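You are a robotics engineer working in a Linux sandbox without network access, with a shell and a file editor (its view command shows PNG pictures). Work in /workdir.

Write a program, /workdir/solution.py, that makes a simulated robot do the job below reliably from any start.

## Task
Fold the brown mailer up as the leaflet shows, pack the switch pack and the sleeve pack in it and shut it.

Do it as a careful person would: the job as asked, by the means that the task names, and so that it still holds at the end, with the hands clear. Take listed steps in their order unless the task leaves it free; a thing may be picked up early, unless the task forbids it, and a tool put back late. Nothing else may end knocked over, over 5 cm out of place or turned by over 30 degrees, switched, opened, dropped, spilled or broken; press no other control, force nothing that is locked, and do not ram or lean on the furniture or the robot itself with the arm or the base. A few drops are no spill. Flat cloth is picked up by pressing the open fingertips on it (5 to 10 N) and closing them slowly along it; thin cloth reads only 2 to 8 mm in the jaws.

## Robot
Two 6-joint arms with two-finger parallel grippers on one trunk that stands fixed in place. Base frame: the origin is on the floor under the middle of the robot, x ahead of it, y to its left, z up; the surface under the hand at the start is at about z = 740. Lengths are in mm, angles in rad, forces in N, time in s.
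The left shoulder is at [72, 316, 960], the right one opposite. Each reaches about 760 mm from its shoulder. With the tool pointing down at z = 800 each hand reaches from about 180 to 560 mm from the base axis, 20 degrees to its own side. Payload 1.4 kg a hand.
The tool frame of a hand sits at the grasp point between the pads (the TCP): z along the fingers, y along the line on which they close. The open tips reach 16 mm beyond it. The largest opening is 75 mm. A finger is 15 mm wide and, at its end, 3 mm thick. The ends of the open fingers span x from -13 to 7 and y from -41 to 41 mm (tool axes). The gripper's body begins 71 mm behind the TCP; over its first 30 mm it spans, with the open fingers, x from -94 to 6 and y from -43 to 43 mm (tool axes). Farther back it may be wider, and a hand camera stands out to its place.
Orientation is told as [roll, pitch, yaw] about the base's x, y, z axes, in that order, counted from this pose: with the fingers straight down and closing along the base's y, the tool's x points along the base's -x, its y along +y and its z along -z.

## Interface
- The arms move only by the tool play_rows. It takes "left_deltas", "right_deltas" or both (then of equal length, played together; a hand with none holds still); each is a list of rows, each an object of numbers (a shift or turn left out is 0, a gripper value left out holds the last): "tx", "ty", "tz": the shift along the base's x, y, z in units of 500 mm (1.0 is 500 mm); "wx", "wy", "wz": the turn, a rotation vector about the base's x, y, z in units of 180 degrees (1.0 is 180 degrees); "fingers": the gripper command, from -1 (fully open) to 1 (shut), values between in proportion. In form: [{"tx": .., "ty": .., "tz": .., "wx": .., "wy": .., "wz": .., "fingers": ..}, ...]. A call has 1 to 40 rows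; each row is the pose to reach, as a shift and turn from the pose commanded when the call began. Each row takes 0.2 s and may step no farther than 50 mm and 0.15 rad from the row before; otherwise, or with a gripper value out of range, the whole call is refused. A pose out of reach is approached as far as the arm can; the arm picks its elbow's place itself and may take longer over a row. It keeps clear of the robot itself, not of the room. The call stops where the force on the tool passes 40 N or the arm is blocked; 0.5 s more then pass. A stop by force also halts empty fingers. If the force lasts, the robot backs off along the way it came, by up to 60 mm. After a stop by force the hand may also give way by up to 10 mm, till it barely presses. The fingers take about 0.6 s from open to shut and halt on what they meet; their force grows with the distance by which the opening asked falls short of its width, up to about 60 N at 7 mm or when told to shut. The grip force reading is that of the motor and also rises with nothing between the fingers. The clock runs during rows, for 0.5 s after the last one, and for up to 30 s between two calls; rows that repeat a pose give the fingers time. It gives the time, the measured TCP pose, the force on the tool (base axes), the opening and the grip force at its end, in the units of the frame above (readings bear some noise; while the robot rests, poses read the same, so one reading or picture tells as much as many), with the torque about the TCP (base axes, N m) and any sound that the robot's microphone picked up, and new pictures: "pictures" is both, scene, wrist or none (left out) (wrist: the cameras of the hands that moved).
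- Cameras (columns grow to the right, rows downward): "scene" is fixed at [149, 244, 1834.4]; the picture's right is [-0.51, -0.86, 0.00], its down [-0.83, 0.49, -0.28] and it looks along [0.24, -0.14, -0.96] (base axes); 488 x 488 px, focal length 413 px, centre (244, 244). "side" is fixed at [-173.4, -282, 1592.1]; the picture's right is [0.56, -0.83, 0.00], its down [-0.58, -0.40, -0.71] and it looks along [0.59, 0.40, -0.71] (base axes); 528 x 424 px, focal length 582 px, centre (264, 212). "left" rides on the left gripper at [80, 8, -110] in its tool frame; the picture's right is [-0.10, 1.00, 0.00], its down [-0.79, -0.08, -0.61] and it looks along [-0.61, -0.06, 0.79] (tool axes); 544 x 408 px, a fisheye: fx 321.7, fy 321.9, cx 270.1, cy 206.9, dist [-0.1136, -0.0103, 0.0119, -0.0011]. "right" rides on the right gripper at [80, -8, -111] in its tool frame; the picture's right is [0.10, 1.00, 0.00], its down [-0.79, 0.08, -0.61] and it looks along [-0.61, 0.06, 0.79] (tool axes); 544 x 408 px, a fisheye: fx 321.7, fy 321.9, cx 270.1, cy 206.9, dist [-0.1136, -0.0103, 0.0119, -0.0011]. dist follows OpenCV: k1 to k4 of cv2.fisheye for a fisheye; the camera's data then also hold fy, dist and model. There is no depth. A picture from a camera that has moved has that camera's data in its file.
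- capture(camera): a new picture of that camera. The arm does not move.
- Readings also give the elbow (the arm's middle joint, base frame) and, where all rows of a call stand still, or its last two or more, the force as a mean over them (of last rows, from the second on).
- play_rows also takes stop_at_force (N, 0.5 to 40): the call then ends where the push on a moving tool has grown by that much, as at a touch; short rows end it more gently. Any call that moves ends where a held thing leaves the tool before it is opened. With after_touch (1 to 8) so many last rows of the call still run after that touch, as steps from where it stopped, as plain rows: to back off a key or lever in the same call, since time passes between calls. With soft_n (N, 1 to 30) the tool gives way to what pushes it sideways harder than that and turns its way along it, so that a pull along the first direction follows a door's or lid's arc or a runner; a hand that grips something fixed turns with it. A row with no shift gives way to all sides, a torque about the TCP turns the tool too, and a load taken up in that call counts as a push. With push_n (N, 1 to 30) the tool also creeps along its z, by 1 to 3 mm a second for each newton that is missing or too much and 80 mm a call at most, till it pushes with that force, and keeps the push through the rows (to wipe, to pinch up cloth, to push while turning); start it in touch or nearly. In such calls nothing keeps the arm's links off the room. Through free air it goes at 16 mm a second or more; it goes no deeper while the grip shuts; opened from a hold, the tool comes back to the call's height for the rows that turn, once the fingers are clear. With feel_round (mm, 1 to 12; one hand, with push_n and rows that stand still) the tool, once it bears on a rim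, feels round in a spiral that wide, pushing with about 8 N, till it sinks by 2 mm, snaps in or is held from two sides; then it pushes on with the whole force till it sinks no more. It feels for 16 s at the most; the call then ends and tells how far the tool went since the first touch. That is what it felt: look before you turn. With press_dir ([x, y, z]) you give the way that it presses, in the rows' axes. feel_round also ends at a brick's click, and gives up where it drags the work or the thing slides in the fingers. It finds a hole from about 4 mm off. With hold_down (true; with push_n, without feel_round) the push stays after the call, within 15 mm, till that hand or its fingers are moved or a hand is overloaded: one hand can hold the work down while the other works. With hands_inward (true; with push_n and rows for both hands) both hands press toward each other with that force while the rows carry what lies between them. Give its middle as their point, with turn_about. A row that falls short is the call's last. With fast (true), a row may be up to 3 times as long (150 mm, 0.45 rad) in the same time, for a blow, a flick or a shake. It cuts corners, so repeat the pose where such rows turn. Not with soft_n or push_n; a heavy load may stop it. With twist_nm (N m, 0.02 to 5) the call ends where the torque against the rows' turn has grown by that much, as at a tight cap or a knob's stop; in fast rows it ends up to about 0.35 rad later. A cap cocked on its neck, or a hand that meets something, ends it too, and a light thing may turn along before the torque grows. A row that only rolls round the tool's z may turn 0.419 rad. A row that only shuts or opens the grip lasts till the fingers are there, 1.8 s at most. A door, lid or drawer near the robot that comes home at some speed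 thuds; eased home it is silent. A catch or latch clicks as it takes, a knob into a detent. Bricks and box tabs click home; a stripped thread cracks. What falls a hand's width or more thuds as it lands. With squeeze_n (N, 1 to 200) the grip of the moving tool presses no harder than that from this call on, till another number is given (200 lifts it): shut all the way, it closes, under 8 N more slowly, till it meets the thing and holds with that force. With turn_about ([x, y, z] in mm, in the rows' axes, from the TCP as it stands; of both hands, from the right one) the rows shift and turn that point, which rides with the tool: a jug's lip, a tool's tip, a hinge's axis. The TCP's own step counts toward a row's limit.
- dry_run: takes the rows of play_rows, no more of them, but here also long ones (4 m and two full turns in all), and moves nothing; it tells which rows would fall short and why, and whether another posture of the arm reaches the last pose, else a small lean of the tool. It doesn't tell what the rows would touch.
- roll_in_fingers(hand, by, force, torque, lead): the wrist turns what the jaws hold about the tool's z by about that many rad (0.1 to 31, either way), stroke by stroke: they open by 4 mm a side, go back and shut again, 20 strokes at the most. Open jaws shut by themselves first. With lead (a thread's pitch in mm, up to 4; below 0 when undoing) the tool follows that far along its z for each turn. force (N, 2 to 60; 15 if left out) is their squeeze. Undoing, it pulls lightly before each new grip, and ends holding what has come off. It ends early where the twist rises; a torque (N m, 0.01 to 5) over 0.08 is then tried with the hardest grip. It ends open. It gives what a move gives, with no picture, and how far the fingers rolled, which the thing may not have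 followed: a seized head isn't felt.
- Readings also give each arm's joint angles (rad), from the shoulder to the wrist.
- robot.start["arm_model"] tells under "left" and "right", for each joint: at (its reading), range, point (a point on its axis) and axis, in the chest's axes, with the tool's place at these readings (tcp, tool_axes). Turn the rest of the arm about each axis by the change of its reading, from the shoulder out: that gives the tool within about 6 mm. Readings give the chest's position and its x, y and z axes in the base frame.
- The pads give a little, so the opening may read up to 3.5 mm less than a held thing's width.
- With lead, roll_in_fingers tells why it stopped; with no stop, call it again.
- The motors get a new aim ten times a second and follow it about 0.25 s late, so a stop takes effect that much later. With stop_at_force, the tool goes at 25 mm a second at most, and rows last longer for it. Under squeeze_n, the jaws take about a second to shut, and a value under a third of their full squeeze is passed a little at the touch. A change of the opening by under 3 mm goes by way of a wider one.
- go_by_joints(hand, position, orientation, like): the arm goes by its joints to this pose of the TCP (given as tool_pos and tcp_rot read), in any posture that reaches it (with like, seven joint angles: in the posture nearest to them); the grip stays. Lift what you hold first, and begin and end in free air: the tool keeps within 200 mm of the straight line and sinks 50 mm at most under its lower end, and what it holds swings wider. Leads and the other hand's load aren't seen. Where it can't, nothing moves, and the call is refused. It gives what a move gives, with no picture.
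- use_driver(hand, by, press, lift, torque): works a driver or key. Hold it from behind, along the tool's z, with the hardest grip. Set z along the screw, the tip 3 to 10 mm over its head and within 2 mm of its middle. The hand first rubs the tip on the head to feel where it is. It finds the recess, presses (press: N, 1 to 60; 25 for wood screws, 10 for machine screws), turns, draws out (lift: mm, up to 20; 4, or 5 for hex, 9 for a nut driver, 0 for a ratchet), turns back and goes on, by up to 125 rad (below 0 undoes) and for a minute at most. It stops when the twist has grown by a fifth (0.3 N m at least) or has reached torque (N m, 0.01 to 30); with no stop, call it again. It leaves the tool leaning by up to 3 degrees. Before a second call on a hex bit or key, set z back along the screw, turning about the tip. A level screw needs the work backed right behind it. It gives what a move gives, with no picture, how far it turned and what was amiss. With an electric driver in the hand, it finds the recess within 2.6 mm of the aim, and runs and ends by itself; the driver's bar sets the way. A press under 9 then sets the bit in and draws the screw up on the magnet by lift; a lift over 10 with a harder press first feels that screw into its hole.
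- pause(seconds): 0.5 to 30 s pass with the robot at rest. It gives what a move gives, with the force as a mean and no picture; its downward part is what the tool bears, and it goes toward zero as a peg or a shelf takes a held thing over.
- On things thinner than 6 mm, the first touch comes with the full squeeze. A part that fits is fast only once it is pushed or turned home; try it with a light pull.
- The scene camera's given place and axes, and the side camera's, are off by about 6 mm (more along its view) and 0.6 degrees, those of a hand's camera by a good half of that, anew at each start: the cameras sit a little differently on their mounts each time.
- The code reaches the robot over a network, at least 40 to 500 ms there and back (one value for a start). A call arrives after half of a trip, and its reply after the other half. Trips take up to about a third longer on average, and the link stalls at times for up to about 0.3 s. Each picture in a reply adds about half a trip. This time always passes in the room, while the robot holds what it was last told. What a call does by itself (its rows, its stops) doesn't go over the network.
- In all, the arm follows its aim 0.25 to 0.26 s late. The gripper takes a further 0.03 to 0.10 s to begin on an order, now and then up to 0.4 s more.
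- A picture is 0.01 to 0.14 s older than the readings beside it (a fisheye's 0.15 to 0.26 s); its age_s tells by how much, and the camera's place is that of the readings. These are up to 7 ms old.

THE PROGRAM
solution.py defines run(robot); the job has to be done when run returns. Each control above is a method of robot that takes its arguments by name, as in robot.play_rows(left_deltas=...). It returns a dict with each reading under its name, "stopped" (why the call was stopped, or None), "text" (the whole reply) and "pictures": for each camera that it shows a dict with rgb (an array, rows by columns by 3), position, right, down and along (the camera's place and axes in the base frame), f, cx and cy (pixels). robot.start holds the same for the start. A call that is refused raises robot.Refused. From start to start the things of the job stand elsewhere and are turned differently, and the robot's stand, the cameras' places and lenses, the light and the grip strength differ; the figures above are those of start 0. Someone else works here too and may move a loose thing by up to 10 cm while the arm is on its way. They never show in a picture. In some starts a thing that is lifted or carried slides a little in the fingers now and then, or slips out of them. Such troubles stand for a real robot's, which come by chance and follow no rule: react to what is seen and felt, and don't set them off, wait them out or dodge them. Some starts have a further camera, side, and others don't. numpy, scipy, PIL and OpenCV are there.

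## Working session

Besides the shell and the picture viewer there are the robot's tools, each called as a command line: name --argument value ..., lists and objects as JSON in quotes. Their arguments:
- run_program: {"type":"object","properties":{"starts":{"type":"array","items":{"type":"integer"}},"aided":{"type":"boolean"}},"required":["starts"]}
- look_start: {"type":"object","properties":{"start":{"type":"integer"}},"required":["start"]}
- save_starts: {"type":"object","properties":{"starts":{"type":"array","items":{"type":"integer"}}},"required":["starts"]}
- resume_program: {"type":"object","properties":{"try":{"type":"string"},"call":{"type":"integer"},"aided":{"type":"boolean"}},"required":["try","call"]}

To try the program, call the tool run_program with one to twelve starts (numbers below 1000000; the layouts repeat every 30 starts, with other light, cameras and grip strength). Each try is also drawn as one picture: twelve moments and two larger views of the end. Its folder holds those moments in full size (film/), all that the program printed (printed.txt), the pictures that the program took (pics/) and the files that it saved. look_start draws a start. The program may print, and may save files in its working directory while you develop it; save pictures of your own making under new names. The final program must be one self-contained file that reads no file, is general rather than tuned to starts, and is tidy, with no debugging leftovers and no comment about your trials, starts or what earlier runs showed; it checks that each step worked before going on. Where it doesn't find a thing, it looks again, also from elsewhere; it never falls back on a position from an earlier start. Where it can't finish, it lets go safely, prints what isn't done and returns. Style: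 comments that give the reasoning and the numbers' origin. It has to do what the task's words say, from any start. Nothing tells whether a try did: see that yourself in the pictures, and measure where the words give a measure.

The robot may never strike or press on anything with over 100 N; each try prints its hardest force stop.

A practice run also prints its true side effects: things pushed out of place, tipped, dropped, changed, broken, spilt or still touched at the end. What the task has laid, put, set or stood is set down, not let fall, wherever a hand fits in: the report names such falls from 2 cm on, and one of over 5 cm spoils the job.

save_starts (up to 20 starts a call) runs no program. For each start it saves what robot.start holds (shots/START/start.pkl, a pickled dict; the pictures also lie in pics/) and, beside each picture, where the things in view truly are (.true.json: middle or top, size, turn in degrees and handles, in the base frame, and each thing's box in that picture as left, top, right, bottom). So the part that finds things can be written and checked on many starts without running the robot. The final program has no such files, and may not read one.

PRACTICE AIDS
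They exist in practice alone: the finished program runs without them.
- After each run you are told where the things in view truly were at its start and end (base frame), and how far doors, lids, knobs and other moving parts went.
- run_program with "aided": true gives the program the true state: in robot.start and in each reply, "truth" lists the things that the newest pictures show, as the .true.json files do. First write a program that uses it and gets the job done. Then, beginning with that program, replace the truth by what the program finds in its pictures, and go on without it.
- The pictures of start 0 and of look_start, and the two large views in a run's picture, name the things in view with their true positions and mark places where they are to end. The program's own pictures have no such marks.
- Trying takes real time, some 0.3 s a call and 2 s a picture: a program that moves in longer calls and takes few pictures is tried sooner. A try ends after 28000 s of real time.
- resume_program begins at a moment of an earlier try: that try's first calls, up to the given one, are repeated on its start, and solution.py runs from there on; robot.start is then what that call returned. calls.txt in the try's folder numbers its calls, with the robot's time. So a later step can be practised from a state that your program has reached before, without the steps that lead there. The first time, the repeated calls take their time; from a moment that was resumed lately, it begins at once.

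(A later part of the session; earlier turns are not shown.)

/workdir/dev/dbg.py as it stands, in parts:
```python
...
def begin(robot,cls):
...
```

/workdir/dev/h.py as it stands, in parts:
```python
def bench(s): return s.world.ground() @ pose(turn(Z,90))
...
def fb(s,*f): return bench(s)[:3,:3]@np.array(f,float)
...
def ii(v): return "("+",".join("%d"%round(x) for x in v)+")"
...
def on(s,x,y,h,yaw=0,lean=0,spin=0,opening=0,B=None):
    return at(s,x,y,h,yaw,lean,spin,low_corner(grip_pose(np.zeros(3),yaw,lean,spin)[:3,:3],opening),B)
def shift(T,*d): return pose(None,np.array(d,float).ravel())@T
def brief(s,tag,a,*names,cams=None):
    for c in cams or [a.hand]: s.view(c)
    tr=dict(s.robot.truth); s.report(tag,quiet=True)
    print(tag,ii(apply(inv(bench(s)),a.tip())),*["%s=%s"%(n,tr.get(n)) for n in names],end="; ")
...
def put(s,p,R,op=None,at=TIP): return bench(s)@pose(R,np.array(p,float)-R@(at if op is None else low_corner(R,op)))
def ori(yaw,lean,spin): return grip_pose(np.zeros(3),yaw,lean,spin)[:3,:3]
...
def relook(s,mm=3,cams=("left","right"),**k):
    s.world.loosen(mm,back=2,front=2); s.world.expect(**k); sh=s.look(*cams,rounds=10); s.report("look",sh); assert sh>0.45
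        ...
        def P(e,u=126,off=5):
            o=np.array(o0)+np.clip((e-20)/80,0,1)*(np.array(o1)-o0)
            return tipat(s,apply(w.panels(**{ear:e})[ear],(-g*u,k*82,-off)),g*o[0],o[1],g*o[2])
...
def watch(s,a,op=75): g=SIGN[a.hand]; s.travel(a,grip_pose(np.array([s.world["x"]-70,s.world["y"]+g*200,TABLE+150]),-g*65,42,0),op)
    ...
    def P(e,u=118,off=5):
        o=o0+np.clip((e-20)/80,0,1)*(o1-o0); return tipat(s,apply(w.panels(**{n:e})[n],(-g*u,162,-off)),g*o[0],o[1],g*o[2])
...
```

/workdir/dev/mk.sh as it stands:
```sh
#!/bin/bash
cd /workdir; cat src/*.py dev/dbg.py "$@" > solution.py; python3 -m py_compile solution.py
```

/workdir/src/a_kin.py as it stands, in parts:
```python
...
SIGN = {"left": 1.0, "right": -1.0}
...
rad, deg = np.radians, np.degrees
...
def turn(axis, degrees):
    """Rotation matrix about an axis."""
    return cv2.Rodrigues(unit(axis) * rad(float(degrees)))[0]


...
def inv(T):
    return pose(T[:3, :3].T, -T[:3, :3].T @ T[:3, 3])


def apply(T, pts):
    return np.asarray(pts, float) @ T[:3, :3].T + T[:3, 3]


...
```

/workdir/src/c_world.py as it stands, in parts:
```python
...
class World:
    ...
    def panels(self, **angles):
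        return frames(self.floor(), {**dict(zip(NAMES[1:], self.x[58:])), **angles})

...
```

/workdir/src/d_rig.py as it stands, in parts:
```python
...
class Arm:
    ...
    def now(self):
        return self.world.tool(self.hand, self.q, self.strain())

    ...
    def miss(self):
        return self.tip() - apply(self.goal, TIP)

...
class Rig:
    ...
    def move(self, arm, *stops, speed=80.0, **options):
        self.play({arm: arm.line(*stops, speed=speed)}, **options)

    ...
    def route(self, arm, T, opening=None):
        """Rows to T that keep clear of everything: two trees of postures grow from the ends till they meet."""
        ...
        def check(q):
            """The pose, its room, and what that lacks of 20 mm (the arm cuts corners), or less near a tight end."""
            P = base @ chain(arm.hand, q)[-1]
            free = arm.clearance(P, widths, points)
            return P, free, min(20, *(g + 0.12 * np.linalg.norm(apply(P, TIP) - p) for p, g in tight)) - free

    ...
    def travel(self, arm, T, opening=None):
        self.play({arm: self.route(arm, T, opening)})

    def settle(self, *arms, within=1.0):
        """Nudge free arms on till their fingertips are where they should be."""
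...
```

resume_program --try "runs/060_start26" --call 287 --aided true

```text
start 26: the program ran to its end; ended at 992 s after 99 calls; force stops 0; side effects: none; picture: runs/063_start26/film.png
truly, at the start (base frame, mm): brown mailer middle [392.0, 27.0, 742.0], turned -76.0 degrees; switch pack middle [404.0, -317.0, 749.0], turned -107.0 degrees; brown mailer inside top [395.0, 28.0, 743.0], turned -76.0 degrees; sleeve pack middle [565.0, 377.0, 748.0], turned 3.0 degrees; brown mailer right front ear middle [336.0, -105.0, 742.0], turned to -0.0 degrees (shut 90.0, open 0.0); brown mailer right outer wall middle [421.0, -93.0, 742.0], turned to -0.0 degrees (shut 90.0, open 0.0); brown mailer right wall top middle [429.0, -126.0, 742.0], turned to -0.0 degrees (shut 90.0, open 0.0); brown mailer right inner wall middle [437.0, -158.0, 742.0], turned to -0.0 degrees (shut 90.0, open 0.0); brown mailer front wall middle [307.0, 7.0, 742.0], turned to -0.0 degrees (shut 90.0, open 0.0); brown mailer right back ear middle [502.0, -64.0, 742.0], turned to -0.0 degrees (shut 90.0, open 0.0); brown mailer back wall middle [476.0, 48.0, 742.0], turned to -0.0 degrees (shut 90.0, open 0.0); brown mailer left front ear middle [281.0, 119.0, 742.0], turned to -0.0 degrees (shut 90.0, open 0.0); brown mailer left inner wall middle [346.0, 213.0, 742.0], turned to -0.0 degrees (shut 90.0, open 0.0); brown mailer left outer wall middle [362.0, 148.0, 742.0], turned to -0.0 degrees (shut 90.0, open 0.0); brown mailer right lid wing middle [584.0, -33.0, 742.0], turned to -0.0 degrees (shut 90.0, open 0.0); brown mailer left wall top middle [354.0, 181.0, 742.0], turned to -0.0 degrees (shut 90.0, open 0.0)
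truly, at the end (base frame, mm): brown mailer middle [395.0, 7.0, 741.0], turned -90.0 degrees; switch pack middle [390.0, 3.0, 752.0], turned -90.0 degrees; brown mailer inside top [399.0, 7.0, 743.0], turned -90.0 degrees; sleeve pack middle [392.0, 6.0, 769.0], turned -90.0 degrees; brown mailer left wall top middle [395.0, 97.0, 803.0], turned to 78.4 degrees (shut 90.0, open 0.0); brown mailer right wall top middle [396.0, -83.0, 803.0], turned to 80.1 degrees (shut 90.0, open 0.0); brown mailer left lid wing middle [439.0, 91.0, 860.0], turned to 85.4 degrees (shut 90.0, open 0.0); brown mailer right lid wing middle [440.0, -76.0, 860.0], turned to 87.4 degrees (shut 90.0, open 0.0); brown mailer left front ear middle [361.0, 97.0, 772.0], turned to 89.5 degrees (shut 90.0, open 0.0); brown mailer right front ear middle [362.0, -84.0, 772.0], turned to 89.5 degrees (shut 90.0, open 0.0); brown mailer left outer wall middle [395.0, 100.0, 772.0], turned to 89.6 degrees (shut 90.0, open 0.0); brown mailer left inner wall middle [395.0, 93.0, 774.0], turned to 100.8 degrees (shut 90.0, open 0.0); brown mailer right outer wall middle [396.0, -87.0, 772.0], turned to 89.6 degrees (shut 90.0, open 0.0); brown mailer right inner wall middle [396.0, -80.0, 774.0], turned to 99.1 degrees (shut 90.0, open 0.0); brown mailer left back ear middle [429.0, 97.0, 772.0], turned to 89.5 degrees (shut 90.0, open 0.0); brown mailer right back ear middle [430.0, -83.0, 772.0], turned to 89.5 degrees (shut 90.0, open 0.0)
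truly, parts that move: brown mailer right front ear turns from 90 (shut) to 0 (open) degrees: -0 at the start, -0 to 89.6 on the way, 89.5 at the end; brown mailer right outer wall turns from 90 (shut) to 0 (open) degrees: -0 at the start, -0 to 90 on the way, 89.6 at the end; brown mailer right wall top turns from 90 (shut) to 0 (open) degrees: -0 at the start, -0 to 80.1 on the way, 80.1 at the end; brown mailer right inner wall turns from 90 (shut) to 0 (open) degrees: -0 at the start, -0 to 101.2 on the way, 99.1 at the end; brown mailer front wall turns from 90 (shut) to 0 (open) degrees: -0 at the start, -0 to 86.1 on the way, 85.9 at the end; brown mailer right back ear turns from 90 (shut) to 0 (open) degrees: -0 at the start, -0 to 89.6 on the way, 89.5 at the end; brown mailer back wall turns from 90 (shut) to 0 (open) degrees: -0 at the start, -0 to 88.7 on the way, 85.6 at the end; brown mailer left front ear turns from 90 (shut) to 0 (open) degrees: -0 at the start, -0 to 89.5 on the way, 89.5 at the end
resumed /workdir/runs/060_start26/ck_box.pkl mismatch 0.4
pack op 54.0
put (-4,-2,7) M=(401, 10, 741, -138, 0) lid=0.8; left (-15,-1,90) M=(401, 10, 741, -138, 0) lid=0.8; 
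pack op 45.1
put (-2,4,24) M=(403, 6, 741, -43, 0) lid=0.7; left (-14,3,89) M=(403, 6, 741, -43, 0) lid=0.7; 
   # 340 heard: click, click
tuck (79,59,165) tuck=108.7 lid=-11.9 back=83.0 M=(410, -6, 741, -102, 0); rest (9,95,199) tuck=60.5 lid=1.0 back=84.0 M=(411, -6, 741, -102, 0); 
wingL (44,59,107) wingL=144.2 lid=-2.3 M=(393, 5, 742, -89, 0); rest (32,126,110) wingL=85.4 lid=None; 
wingR (51,-60,107) wingR=147.9 lid=-3.4 M=(394, 6, 742, -90, 0); rest (34,-124,110) wingR=87.4 lid=None;
```

```bash
cd /workdir
grep CHECK runs/063*/report.txt; cat >> dev/h.py <<'E'
def seat(s,a,F=20,x=-10):
    g=SIGN[a.hand]; t=a.hand[0].upper(); s.heard=""; P=lambda h:on(s,x,g*89.5,h,0,31,0)
    s.travel(a,P(78),0); s.move(a,P(70)); s.settle(a); s.move(a,P(63),speed=30)
    for f in (6,12,F): s.move(a,dict(force=(0,0,-f),rows=2)); brief(s,"seat",a,"outer"+t,"top"+t,"inner"+t,"front","back",cams=["side",a.hand]); print("click" in s.heard)
    s.move(a,dict(force=(0,0,0)),P(85)); brief(s,"free",a,"outer"+t,"top"+t,"inner"+t); print()
def wedge(s,a,lam,tau,rA=45,rB=35,op=None,tilt=None,hold="B",force=(0,0,0),lean=28,y=15):
    g=SIGN[a.hand]; F=s.world.panels(lid=lam,tuck=tau); Bi=inv(bench(s))
    A,B=apply(Bi@F["lid"],(-g*y,227-rA,-2)),apply(Bi@F["tuck"],(-g*y,227+rB,-2)); d=A-B
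    if tilt is None: tilt=deg(np.arctan2(d[2],d[0]))
    if op is None: op=min(np.linalg.norm(d),75)
    O=turn(Y,-tilt)@ori(-g*90,lean,0); k=np.sign(O[0,1])*(1 if hold=="A" else -1)
    return dict(to=put(s,A if hold=="A" else B,O,at=np.array([4,k*op/2,16])),open=op,force=fb(s,*force))
def shut(s,a):
    w=s.world; W=lambda *k,**kw:wedge(s,a,*k,**kw); t0=w["tuck"]
    def b(tag): brief(s,tag,a,"lid","tuck","wingL","wingR","front","back","M",cams=["side","left","right"]); print(ii(a.miss()),a.opening)
    s.travel(a,shift(W(0,t0,op=75,tilt=0)["to"],0,0,25),75)
    s.move(a,W(0,t0,op=75,tilt=0),W(10,t0+8,op=75,tilt=0,force=(0,0,-2)),W(25,t0+15,op=75,tilt=0,force=(0,0,-3)),speed=40); b("l25")
    s.move(a,W(35,t0+17,op=75,tilt=-6,force=(0,0,-3)),W(45,t0+20,op=75,tilt=-11,force=(0,0,-3)),speed=40); b("l45")
    s.move(a,W(47,85,force=(0,0,-3)),W(49,95,force=(1,0,-4)),W(52,105,force=(2,0,-5)),W(54,112,force=(3,0,-5)),speed=40); b("l54")
    s.move(a,W(60,112,force=(3,0,-5)),W(66,112,force=(3,0,-5)),W(70,110,force=(3,0,-5)),speed=40); b("l70"); s.check("l70")
    s.move(a,W(71,100,op=75,tilt=15,hold="A",force=(-1,0,-7)),dict(rows=2,force=fb(s,-1,0,-7)),speed=40); b("l71")
    s.move(a,W(80,100,op=75,tilt=8,hold="A",force=(-1,0,-10)),W(92,100,op=75,tilt=0,hold="A",force=(0,0,-14)),speed=40); b("l90")
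    s.move(a,dict(force=(0,0,0)),shift(a.goal,0,0,50),speed=40); b("free")
E
cat > dev/e10.py <<'E'
QUIET=True
def run(robot):
    s,tag=begin(robot,Setup); L,R=s.left,s.right; w=s.world
    if tag=="wings":
        seat(s,L,x=-25); watch(s,L); relook(s,1); s.check("seated")
    shut(s,L)
E
bash dev/mk.sh dev/h.py dev/e10.py
```

```text
CHECKPOINT p1 call 311
CHECKPOINT p2 call 344
CHECKPOINT wings call 386
```

resume_program --try "runs/063_start26" --call 386 --aided true

```text
start 26: the program ran to its end; ended at 1042 s after 50 calls; force stops 0; side effects: sm box lid is still touched; picture: runs/064_start26/film.png
truly, at the start (base frame, mm): brown mailer middle [392.0, 27.0, 742.0], turned -76.0 degrees; switch pack middle [404.0, -317.0, 749.0], turned -107.0 degrees; brown mailer inside top [395.0, 28.0, 743.0], turned -76.0 degrees; sleeve pack middle [565.0, 377.0, 748.0], turned 3.0 degrees; brown mailer right front ear middle [336.0, -105.0, 742.0], turned to -0.0 degrees (shut 90.0, open 0.0); brown mailer right outer wall middle [421.0, -93.0, 742.0], turned to -0.0 degrees (shut 90.0, open 0.0); brown mailer right wall top middle [429.0, -126.0, 742.0], turned to -0.0 degrees (shut 90.0, open 0.0); brown mailer right inner wall middle [437.0, -158.0, 742.0], turned to -0.0 degrees (shut 90.0, open 0.0); brown mailer front wall middle [307.0, 7.0, 742.0], turned to -0.0 degrees (shut 90.0, open 0.0); brown mailer right back ear middle [502.0, -64.0, 742.0], turned to -0.0 degrees (shut 90.0, open 0.0); brown mailer back wall middle [476.0, 48.0, 742.0], turned to -0.0 degrees (shut 90.0, open 0.0); brown mailer left front ear middle [281.0, 119.0, 742.0], turned to -0.0 degrees (shut 90.0, open 0.0); brown mailer left inner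 wall middle [346.0, 213.0, 742.0], turned to -0.0 degrees (shut 90.0, open 0.0); brown mailer left outer wall middle [362.0, 148.0, 742.0], turned to -0.0 degrees (shut 90.0, open 0.0); brown mailer right lid wing middle [584.0, -33.0, 742.0], turned to -0.0 degrees (shut 90.0, open 0.0); brown mailer left wall top middle [354.0, 181.0, 742.0], turned to -0.0 degrees (shut 90.0, open 0.0)
truly, at the end (base frame, mm): brown mailer middle [357.0, 7.0, 741.0], turned -85.0 degrees; switch pack middle [353.0, 4.0, 752.0], turned -85.0 degrees; sleeve pack middle [355.0, 5.0, 769.0], turned -85.0 degrees; brown mailer lid middle [401.0, 11.0, 856.0], turned to 11.0 degrees (shut 90.0, open 0.0); brown mailer tuck flap middle [363.0, 8.0, 916.0], turned to 64.5 degrees (shut 90.0, open 0.0); brown mailer left lid wing middle [372.0, 95.0, 852.0], turned to 79.0 degrees (shut 90.0, open 0.0); brown mailer left wall top middle [349.0, 97.0, 803.0], turned to 90.1 degrees (shut 90.0, open 0.0); brown mailer right lid wing middle [386.0, -74.0, 852.0], turned to 85.9 degrees (shut 90.0, open 0.0); brown mailer back wall middle [413.0, 12.0, 772.0], turned to 91.0 degrees (shut 90.0, open 0.0); brown mailer left inner wall middle [349.0, 93.0, 773.0], turned to 89.2 degrees (shut 90.0, open 0.0); brown mailer front wall middle [299.0, 2.0, 772.0], turned to 85.9 degrees (shut 90.0, open 0.0); brown mailer left outer wall middle [349.0, 101.0, 772.0], turned to 89.5 degrees (shut 90.0, open 0.0); brown mailer left front ear middle [316.0, 94.0, 772.0], turned to 89.5 degrees (shut 90.0, open 0.0); brown mailer right wall top middle [365.0, -82.0, 803.0], turned to 80.4 degrees (shut 90.0, open 0.0); brown mailer right inner wall middle [365.0, -79.0, 774.0], turned to 98.8 degrees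 (shut 90.0, open 0.0); brown mailer right outer wall middle [365.0, -86.0, 772.0], turned to 89.6 degrees (shut 90.0, open 0.0)
truly, parts that move: brown mailer right front ear turns from 90 (shut) to 0 (open) degrees: -0 at the start, -0 to 89.7 on the way, 89.5 at the end; brown mailer right outer wall turns from 90 (shut) to 0 (open) degrees: -0 at the start, -0 to 90.2 on the way, 89.6 at the end; brown mailer right wall top turns from 90 (shut) to 0 (open) degrees: -0 at the start, -0 to 80.4 on the way, 80.4 at the end; brown mailer right inner wall turns from 90 (shut) to 0 (open) degrees: -0 at the start, -0 to 101.2 on the way, 98.8 at the end; brown mailer front wall turns from 90 (shut) to 0 (open) degrees: -0 at the start, -0 to 86.1 on the way, 85.9 at the end; brown mailer right back ear turns from 90 (shut) to 0 (open) degrees: -0 at the start, -0 to 89.5 on the way, 89.5 at the end; brown mailer back wall turns from 90 (shut) to 0 (open) degrees: -0 at the start, -0 to 91.3 on the way, 91 at the end; brown mailer left front ear turns from 90 (shut) to 0 (open) degrees: -0 at the start, -0 to 90 on the way, 89.5 at the end
resumed /workdir/runs/063_start26/ck_wings.pkl mismatch 2.9
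seat (-19,88,69) outerL=89.6 topL=79.4 innerL=99.8 front=85.9 back=85.2; False
seat (-19,86,68) outerL=90.4 topL=84.5 innerL=95.9 front=85.9 back=85.2; False
seat (-22,89,64) outerL=90.4 topL=92.0 innerL=88.4 front=85.9 back=85.2; False
free (-19,90,90) outerL=89.5 topL=90.9 innerL=88.4; 
l25 (25,11,159) lid=14.8 tuck=95.0 wingL=79.2 wingR=86.1 front=85.9 back=91.3 M=(398, 5, 741, -90, 0); (1,-1,-5) 75.0
l45 (2,13,114) lid=3.5 tuck=64.0 wingL=79.0 wingR=86.0 front=85.9 back=91.3 M=(385, 5, 741, -86, 0); (7,2,-8) 75.0
l54 (12,10,113) lid=3.5 tuck=76.3 wingL=79.0 wingR=86.0 front=85.9 back=91.3 M=(374, 4, 741, -86, 0); (24,-1,8) 50.7
l70 (4,7,106) lid=17.6 tuck=81.5 wingL=79.0 wingR=86.0 front=85.9 back=91.3 M=(375, 4, 741, -85, 0); (25,-4,23) 50.9
l71 (-19,8,90) lid=20.0 tuck=88.3 wingL=79.0 wingR=85.9 front=85.9 back=91.3 M=(376, 4, 741, -86, 0); (16,-4,9) 74.9
l90 (2,12,95) lid=24.9 tuck=89.6 wingL=78.8 wingR=85.9 front=85.9 back=91.1 M=(378, 4, 754, -86, 13); (44,0,27) 74.9
free (-35,14,115) lid=11.0 tuck=64.5 wingL=79.0 wingR=85.9 front=85.9 back=91.0 M=(357, 7, 741, -85, 0); (7,3,-3) 74.9
```

```bash
cd /workdir; ls; ls src dev; wc -l src/*.py dev/*.py
```

```text
__pycache__
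dev
pics
runs
shots
solution.py
src
start0
dev:
a.png
b.png
ck.txt
dbg.py
e10.py
e11.py
e12.py
e5.py
e6.py
e7.py
e8.py
e9.py
h.py
j.py
mk.sh
mont.py
off.py
old
p1.py
p2.py
p3.py
q.py
q2.py
r.sh
v.py

src:
a_kin.py
b_model.py
c_world.py
d_rig.py
e_setup.py
  128 src/a_kin.py
  108 src/b_model.py
  303 src/c_world.py
  357 src/d_rig.py
   58 src/e_setup.py
   71 dev/dbg.py
    6 dev/e10.py
   17 dev/e11.py
   11 dev/e12.py
    7 dev/e5.py
   30 dev/e6.py
   20 dev/e7.py
   26 dev/e8.py
   21 dev/e9.py
  184 dev/h.py
   11 dev/j.py
   10 dev/mont.py
   12 dev/off.py
   26 dev/p1.py
   11 dev/p2.py
   24 dev/p3.py
   99 dev/q.py
    7 dev/q2.py
   37 dev/v.py
 1584 total
```

```bash
cd /workdir; cat src/a_kin.py src/b_model.py
```

```text
import functools
import time
import os
import re
os.environ.setdefault("OPENBLAS_NUM_THREADS", "1")
import numpy as np
import cv2
from scipy import ndimage, optimize
from scipy.spatial import ConvexHull
from scipy.spatial.transform import Rotation as Rot

TABLE = 740.0
HANDS = ("left", "right")
SIGN = {"left": 1.0, "right": -1.0}
DOWN = np.diag([-1.0, 1.0, -1.0])      # tool axes with the fingers straight down
X, Y, Z = np.eye(3)
rad, deg = np.radians, np.degrees


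def unit(v):
    v = np.asarray(v, float)
    return v / np.linalg.norm(v)


def turn(axis, degrees):
    """Rotation matrix about an axis."""
    return cv2.Rodrigues(unit(axis) * rad(float(degrees)))[0]


def rotvec(R):
    return Rot.from_matrix(R).as_rotvec()


def from_rotvec(w):
    return cv2.Rodrigues(np.array(w, float))[0]


def pose(R=None, p=(0, 0, 0)):
    T = np.eye(4)
    if R is not None:
        T[:3, :3] = R
    T[:3, 3] = p
    return T


def inv(T):
    return pose(T[:3, :3].T, -T[:3, :3].T @ T[:3, 3])


def apply(T, pts):
    return np.asarray(pts, float) @ T[:3, :3].T + T[:3, 3]


def between(A, B, s):
    return pose(from_rotvec(s * rotvec(B[:3, :3] @ A[:3, :3].T)) @ A[:3, :3], A[:3, 3] + s * (B[:3, 3] - A[:3, 3]))


LIMITS = np.array([[-2.58, 3.01], [-1.53, 2.05], [0.035, 3.05], [-1.535, 1.535], [0.035, 3.106], [-2.059, 2.059]])


def joints_for(hand, T):
    """The six joint angles that put the TCP at T (elbow up), or None out of reach."""
    s = SIGN[hand]
    x, z = T[:3, 0], T[:3, 2]
    w = T[:3, 3] - 166.3 * z - 44.0 * x - (60.0, 300.0 * s, 960.0)
    a = np.arctan2(w[1], w[0])
    ahead, side = np.array([np.cos(a), np.sin(a), 0]), np.array([-np.sin(a), np.cos(a), 0])
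    pitch = np.arctan2(-z[2], z @ ahead)
    swing = np.arcsin(np.clip(z @ side, -1, 1))
    r, h = w @ ahead - 20 - 74 * np.cos(pitch), w[2] + 74 * np.sin(pitch)
    d, fore = np.hypot(r, h), np.hypot(245, 60)
    if d > 264 + fore - 1 or d < 40:
        return None
    q2 = np.arctan2(r, h) - np.arccos((264 ** 2 + d * d - fore ** 2) / (2 * 264 * d))
    q3 = np.arccos((d * d - 264 ** 2 - fore ** 2) / (2 * 264 * fore)) + np.arctan2(60, 245)
    x0 = -np.sin(pitch) * ahead - np.cos(pitch) * Z
    roll = np.arctan2(np.cross(x0, x) @ z, x0 @ x)
    return np.array([-s * a, q2, q3, pitch + np.pi / 2 - q2 - q3, np.pi / 2 + s * swing, -s * roll])


def chain(hand, q):
    """Frames of the six joints and the TCP for these joint angles."""
    s = SIGN[hand]
    steps = (((60, 300 * s, 960), -s * Z * q[0]), ((20, 0, 0), Y * q[1]), ((0, 0, 264), Y * (q[2] - np.pi / 2)),
             ((245, 0, 60), Y * q[3]), ((74, 0, 0), s * Z * (q[4] - np.pi / 2)), ((0, 0, 0), -s * X * q[5]),
             ((166.3, 0, -44), Y * np.pi / 2))
    T, frames = np.eye(4), []
    for p, w in steps:
        T = T @ pose(from_rotvec(w), p)
        frames.append(T)
    return frames


def read_pose(reply, hand):
    return pose(Rot.from_euler("xyz", reply[hand + "_tcp_rot"]).as_matrix() @ DOWN, reply[hand + "_tool_pos"])


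def read_joints(reply, hand):
    return np.delete(np.array(reply[hand + "_joint angles"], float), 2)


TIP = np.array([0.0, 0.0, 16.0])
STIFF = np.array([80, 80, 80, 10, 10, 10.0])
DRAG = rad([0.27, 0.68, 0.5, 0.4, 0.46, 0.43])
SAG = np.array([0, 0, 0.04, 0, 0.08, 0])
MASSES = ((1, 1.47, (0, 0, 132)), (2, 0.98, (120, 0, 55)), (3, 0.47, (60, 0, 50)), (4, 0.4, (0, 0, 0)),
          (5, 0.7, (70, 0, 0)))


def joint_axes(hand, links):
    s = SIGN[hand]
    return (np.array([T[:3, :3] @ a for T, a in zip(links, (-s * Z, Y, Y, Y, s * Z, -s * X))]),
            np.array([T[:3, 3] for T in links[:6]]))


def jacobian(hand, links, point):
    """Metres that a point of the tool goes for each radian of each joint (6 x 3)."""
    axes, origins = joint_axes(hand, links)
    return np.cross(axes, point - origins) / 1000


def weight_torques(hand, links):
    axes, origins = joint_axes(hand, links)
    out = np.zeros(6)
    for k, mass, centre in MASSES:
        arm = apply(links[k], centre) - origins[:k + 1]
        out[:k + 1] += 9.81e-3 * mass * (axes[:k + 1, 0] * arm[:, 1] - axes[:k + 1, 1] * arm[:, 0])
    return out


HALF = 1.5


def _mirror(points):
    return [(-u, v) for u, v in reversed(points)]


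def _flip(points):
    return [(u, -v) for u, v in reversed(points)]


def _panels():
    ear = [(90, 59.7), (138, 59.7), (142.3, 64), (142.3, 100), (117.5, 114), (90, 115.8)]
    wing = [(82, 121), (93, 123), (105, 130), (117, 142.3), (134, 166), (134, 202), (82, 221)]
    inner = [(220.5, 20), (223, 21), (223, 39), (220.5, 40), (220.5, 51), (161.1, 53.5)]
    tuck = [(77.5, 227), (77.5, 262), (74.8, 272), (67.5, 279.3), (57.5, 282)]
    front = [(4, -107.4), (9, -111), (11, -117.4), (90, -117.4), (90, -56.5)]

    def box(u0, u1, v0, v1):
        return [(u0, v0), (u1, v0), (u1, v1), (u0, v1)]
    out = {"floor": (None, (0, 0), X, box(-93.2, 93.2, -56.5, 56.5)),
           "front": ("floor", (0, -56.5), -X, front + _mirror(front)),
           "back": ("floor", (0, 56.5), X, box(-90, 90, 56.5, 117.4)),
           "lid": ("back", (0, 117.4), X, box(-82, 82, 117.4, 227)),
           "tuck": ("lid", (0, 227), X, tuck + _mirror(tuck))}
    for s, tag in ((1, "R"), (-1, "L")):
        for name, parent, u, outline in (
                ("fear", "front", 90, _flip(ear)), ("bear", "back", 90, ear), ("wing", "lid", 82, wing),
                ("outer", "floor", 93.2, box(93.2, 154.2, -58, 58)),
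                ("top", "outer" + tag, 154.2, box(154.2, 161.1, -53.5, 53.5)),
                ("inner", "top" + tag, 161.1, _flip(inner) + inner)):
            out[name + tag] = (parent, (s * u, 0), -s * Y, outline if s > 0 else _mirror(outline))
    return out


PANELS = _panels()
NAMES = list(PANELS)
SLOTS = [[(s * 87 + a, t * 30 + b) for a, b in ((-2.2, -12), (-2.2, 12), (2.2, 12), (2.2, -12))]
         for s in (1, -1) for t in (1, -1)]


def _labels():
    im = np.full((1200, 1200), 255, np.uint8)
    for i, outline in [(i, p[3]) for i, p in enumerate(PANELS.values())] + [(255, s) for s in SLOTS]:
        cv2.fillPoly(im, [np.round((np.array(outline) + 300) * 2).astype(np.int32)], i)
    return im


LABELS = _labels()


def panel_at(uv):
    k = np.clip(np.nan_to_num(uv + 300) * 2 + 0.5, 0, 1199).astype(int)
    return LABELS[k[..., 1], k[..., 0]]


def _rim():
    rows = []
    for i, outline in [(i, p[3]) for i, p in enumerate(PANELS.values())] + [(0, s) for s in SLOTS]:
        pts = np.array(outline, float)
        for a, b in zip(pts, np.roll(pts, -1, 0)):
            n, t = int(round(np.linalg.norm(b - a) / 5)), unit(b - a)
            for k in range(n):
                p = a + (b - a) * (k + 0.5) / n
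                other = panel_at(p + 1.0 * np.array([t[1], -t[0]]))
                if other == 255 or other > i and PANELS[NAMES[other]][0] == NAMES[i]:
                    rows.append((i, other, *p, 0, *t, 0))
    rows = np.array(rows)
    return rows[:, 0].astype(int), rows[:, 1].astype(int), rows[:, 2:5], rows[:, 5:8]


RIM_PANEL, RIM_NEXT, RIM_AT, RIM_ALONG = _rim()


def _skin():
    grid = np.stack(np.meshgrid(np.arange(-224, 224, 7.0), np.arange(-118, 284, 7.0), [0.0]), -1).reshape(-1, 3)
    return {name: np.r_[grid[panel_at(grid[:, :2]) == i], RIM_AT[RIM_PANEL == i]] for i, name in enumerate(NAMES)}


SKIN = _skin()


def frames(M, angles):
    out = {}
    for name, (parent, at, axis, _) in PANELS.items():
        if parent is None:
            out[name] = M
        else:
            R, p = from_rotvec(axis * rad(angles.get(name, 0.0))), np.array([*at, 0.0])
            out[name] = out[parent] @ pose(R, p - R @ p)
    return out


def hand_solids(opening):
    def slab(z, x0, x1, y0, y1):
        return [(x, y, z) for x in (x0, x1) for y in (y0, y1)]
    cuts = ((16, -5, 2.5), (-15, -26, 5.5), (-38, -45, 14), (-55, -70, 21), (-66, -94, 21), (-75, -94, 21))
    out = []
    for s in (1, -1):
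        rings = [slab(z, x, 6, s * opening / 2, s * (opening / 2 + t)) for z, x, t in cuts]
        out += [a + b for a, b in zip(rings, rings[1:])]
    out += [slab(-68, -94, 6, -43, 43) + slab(-101, -94, 6, -43, 43),
            slab(-101, -74, -14, -30, 30) + slab(-200, -74, -14, -30, 30),
            slab(-112, -14, 80, -12, 12) + slab(-126, -14, 80, -12, 12),
            slab(-100, 74, 108, -21, 21) + slab(-138, 74, 108, -21, 21)]
    return np.array(out, float)
```

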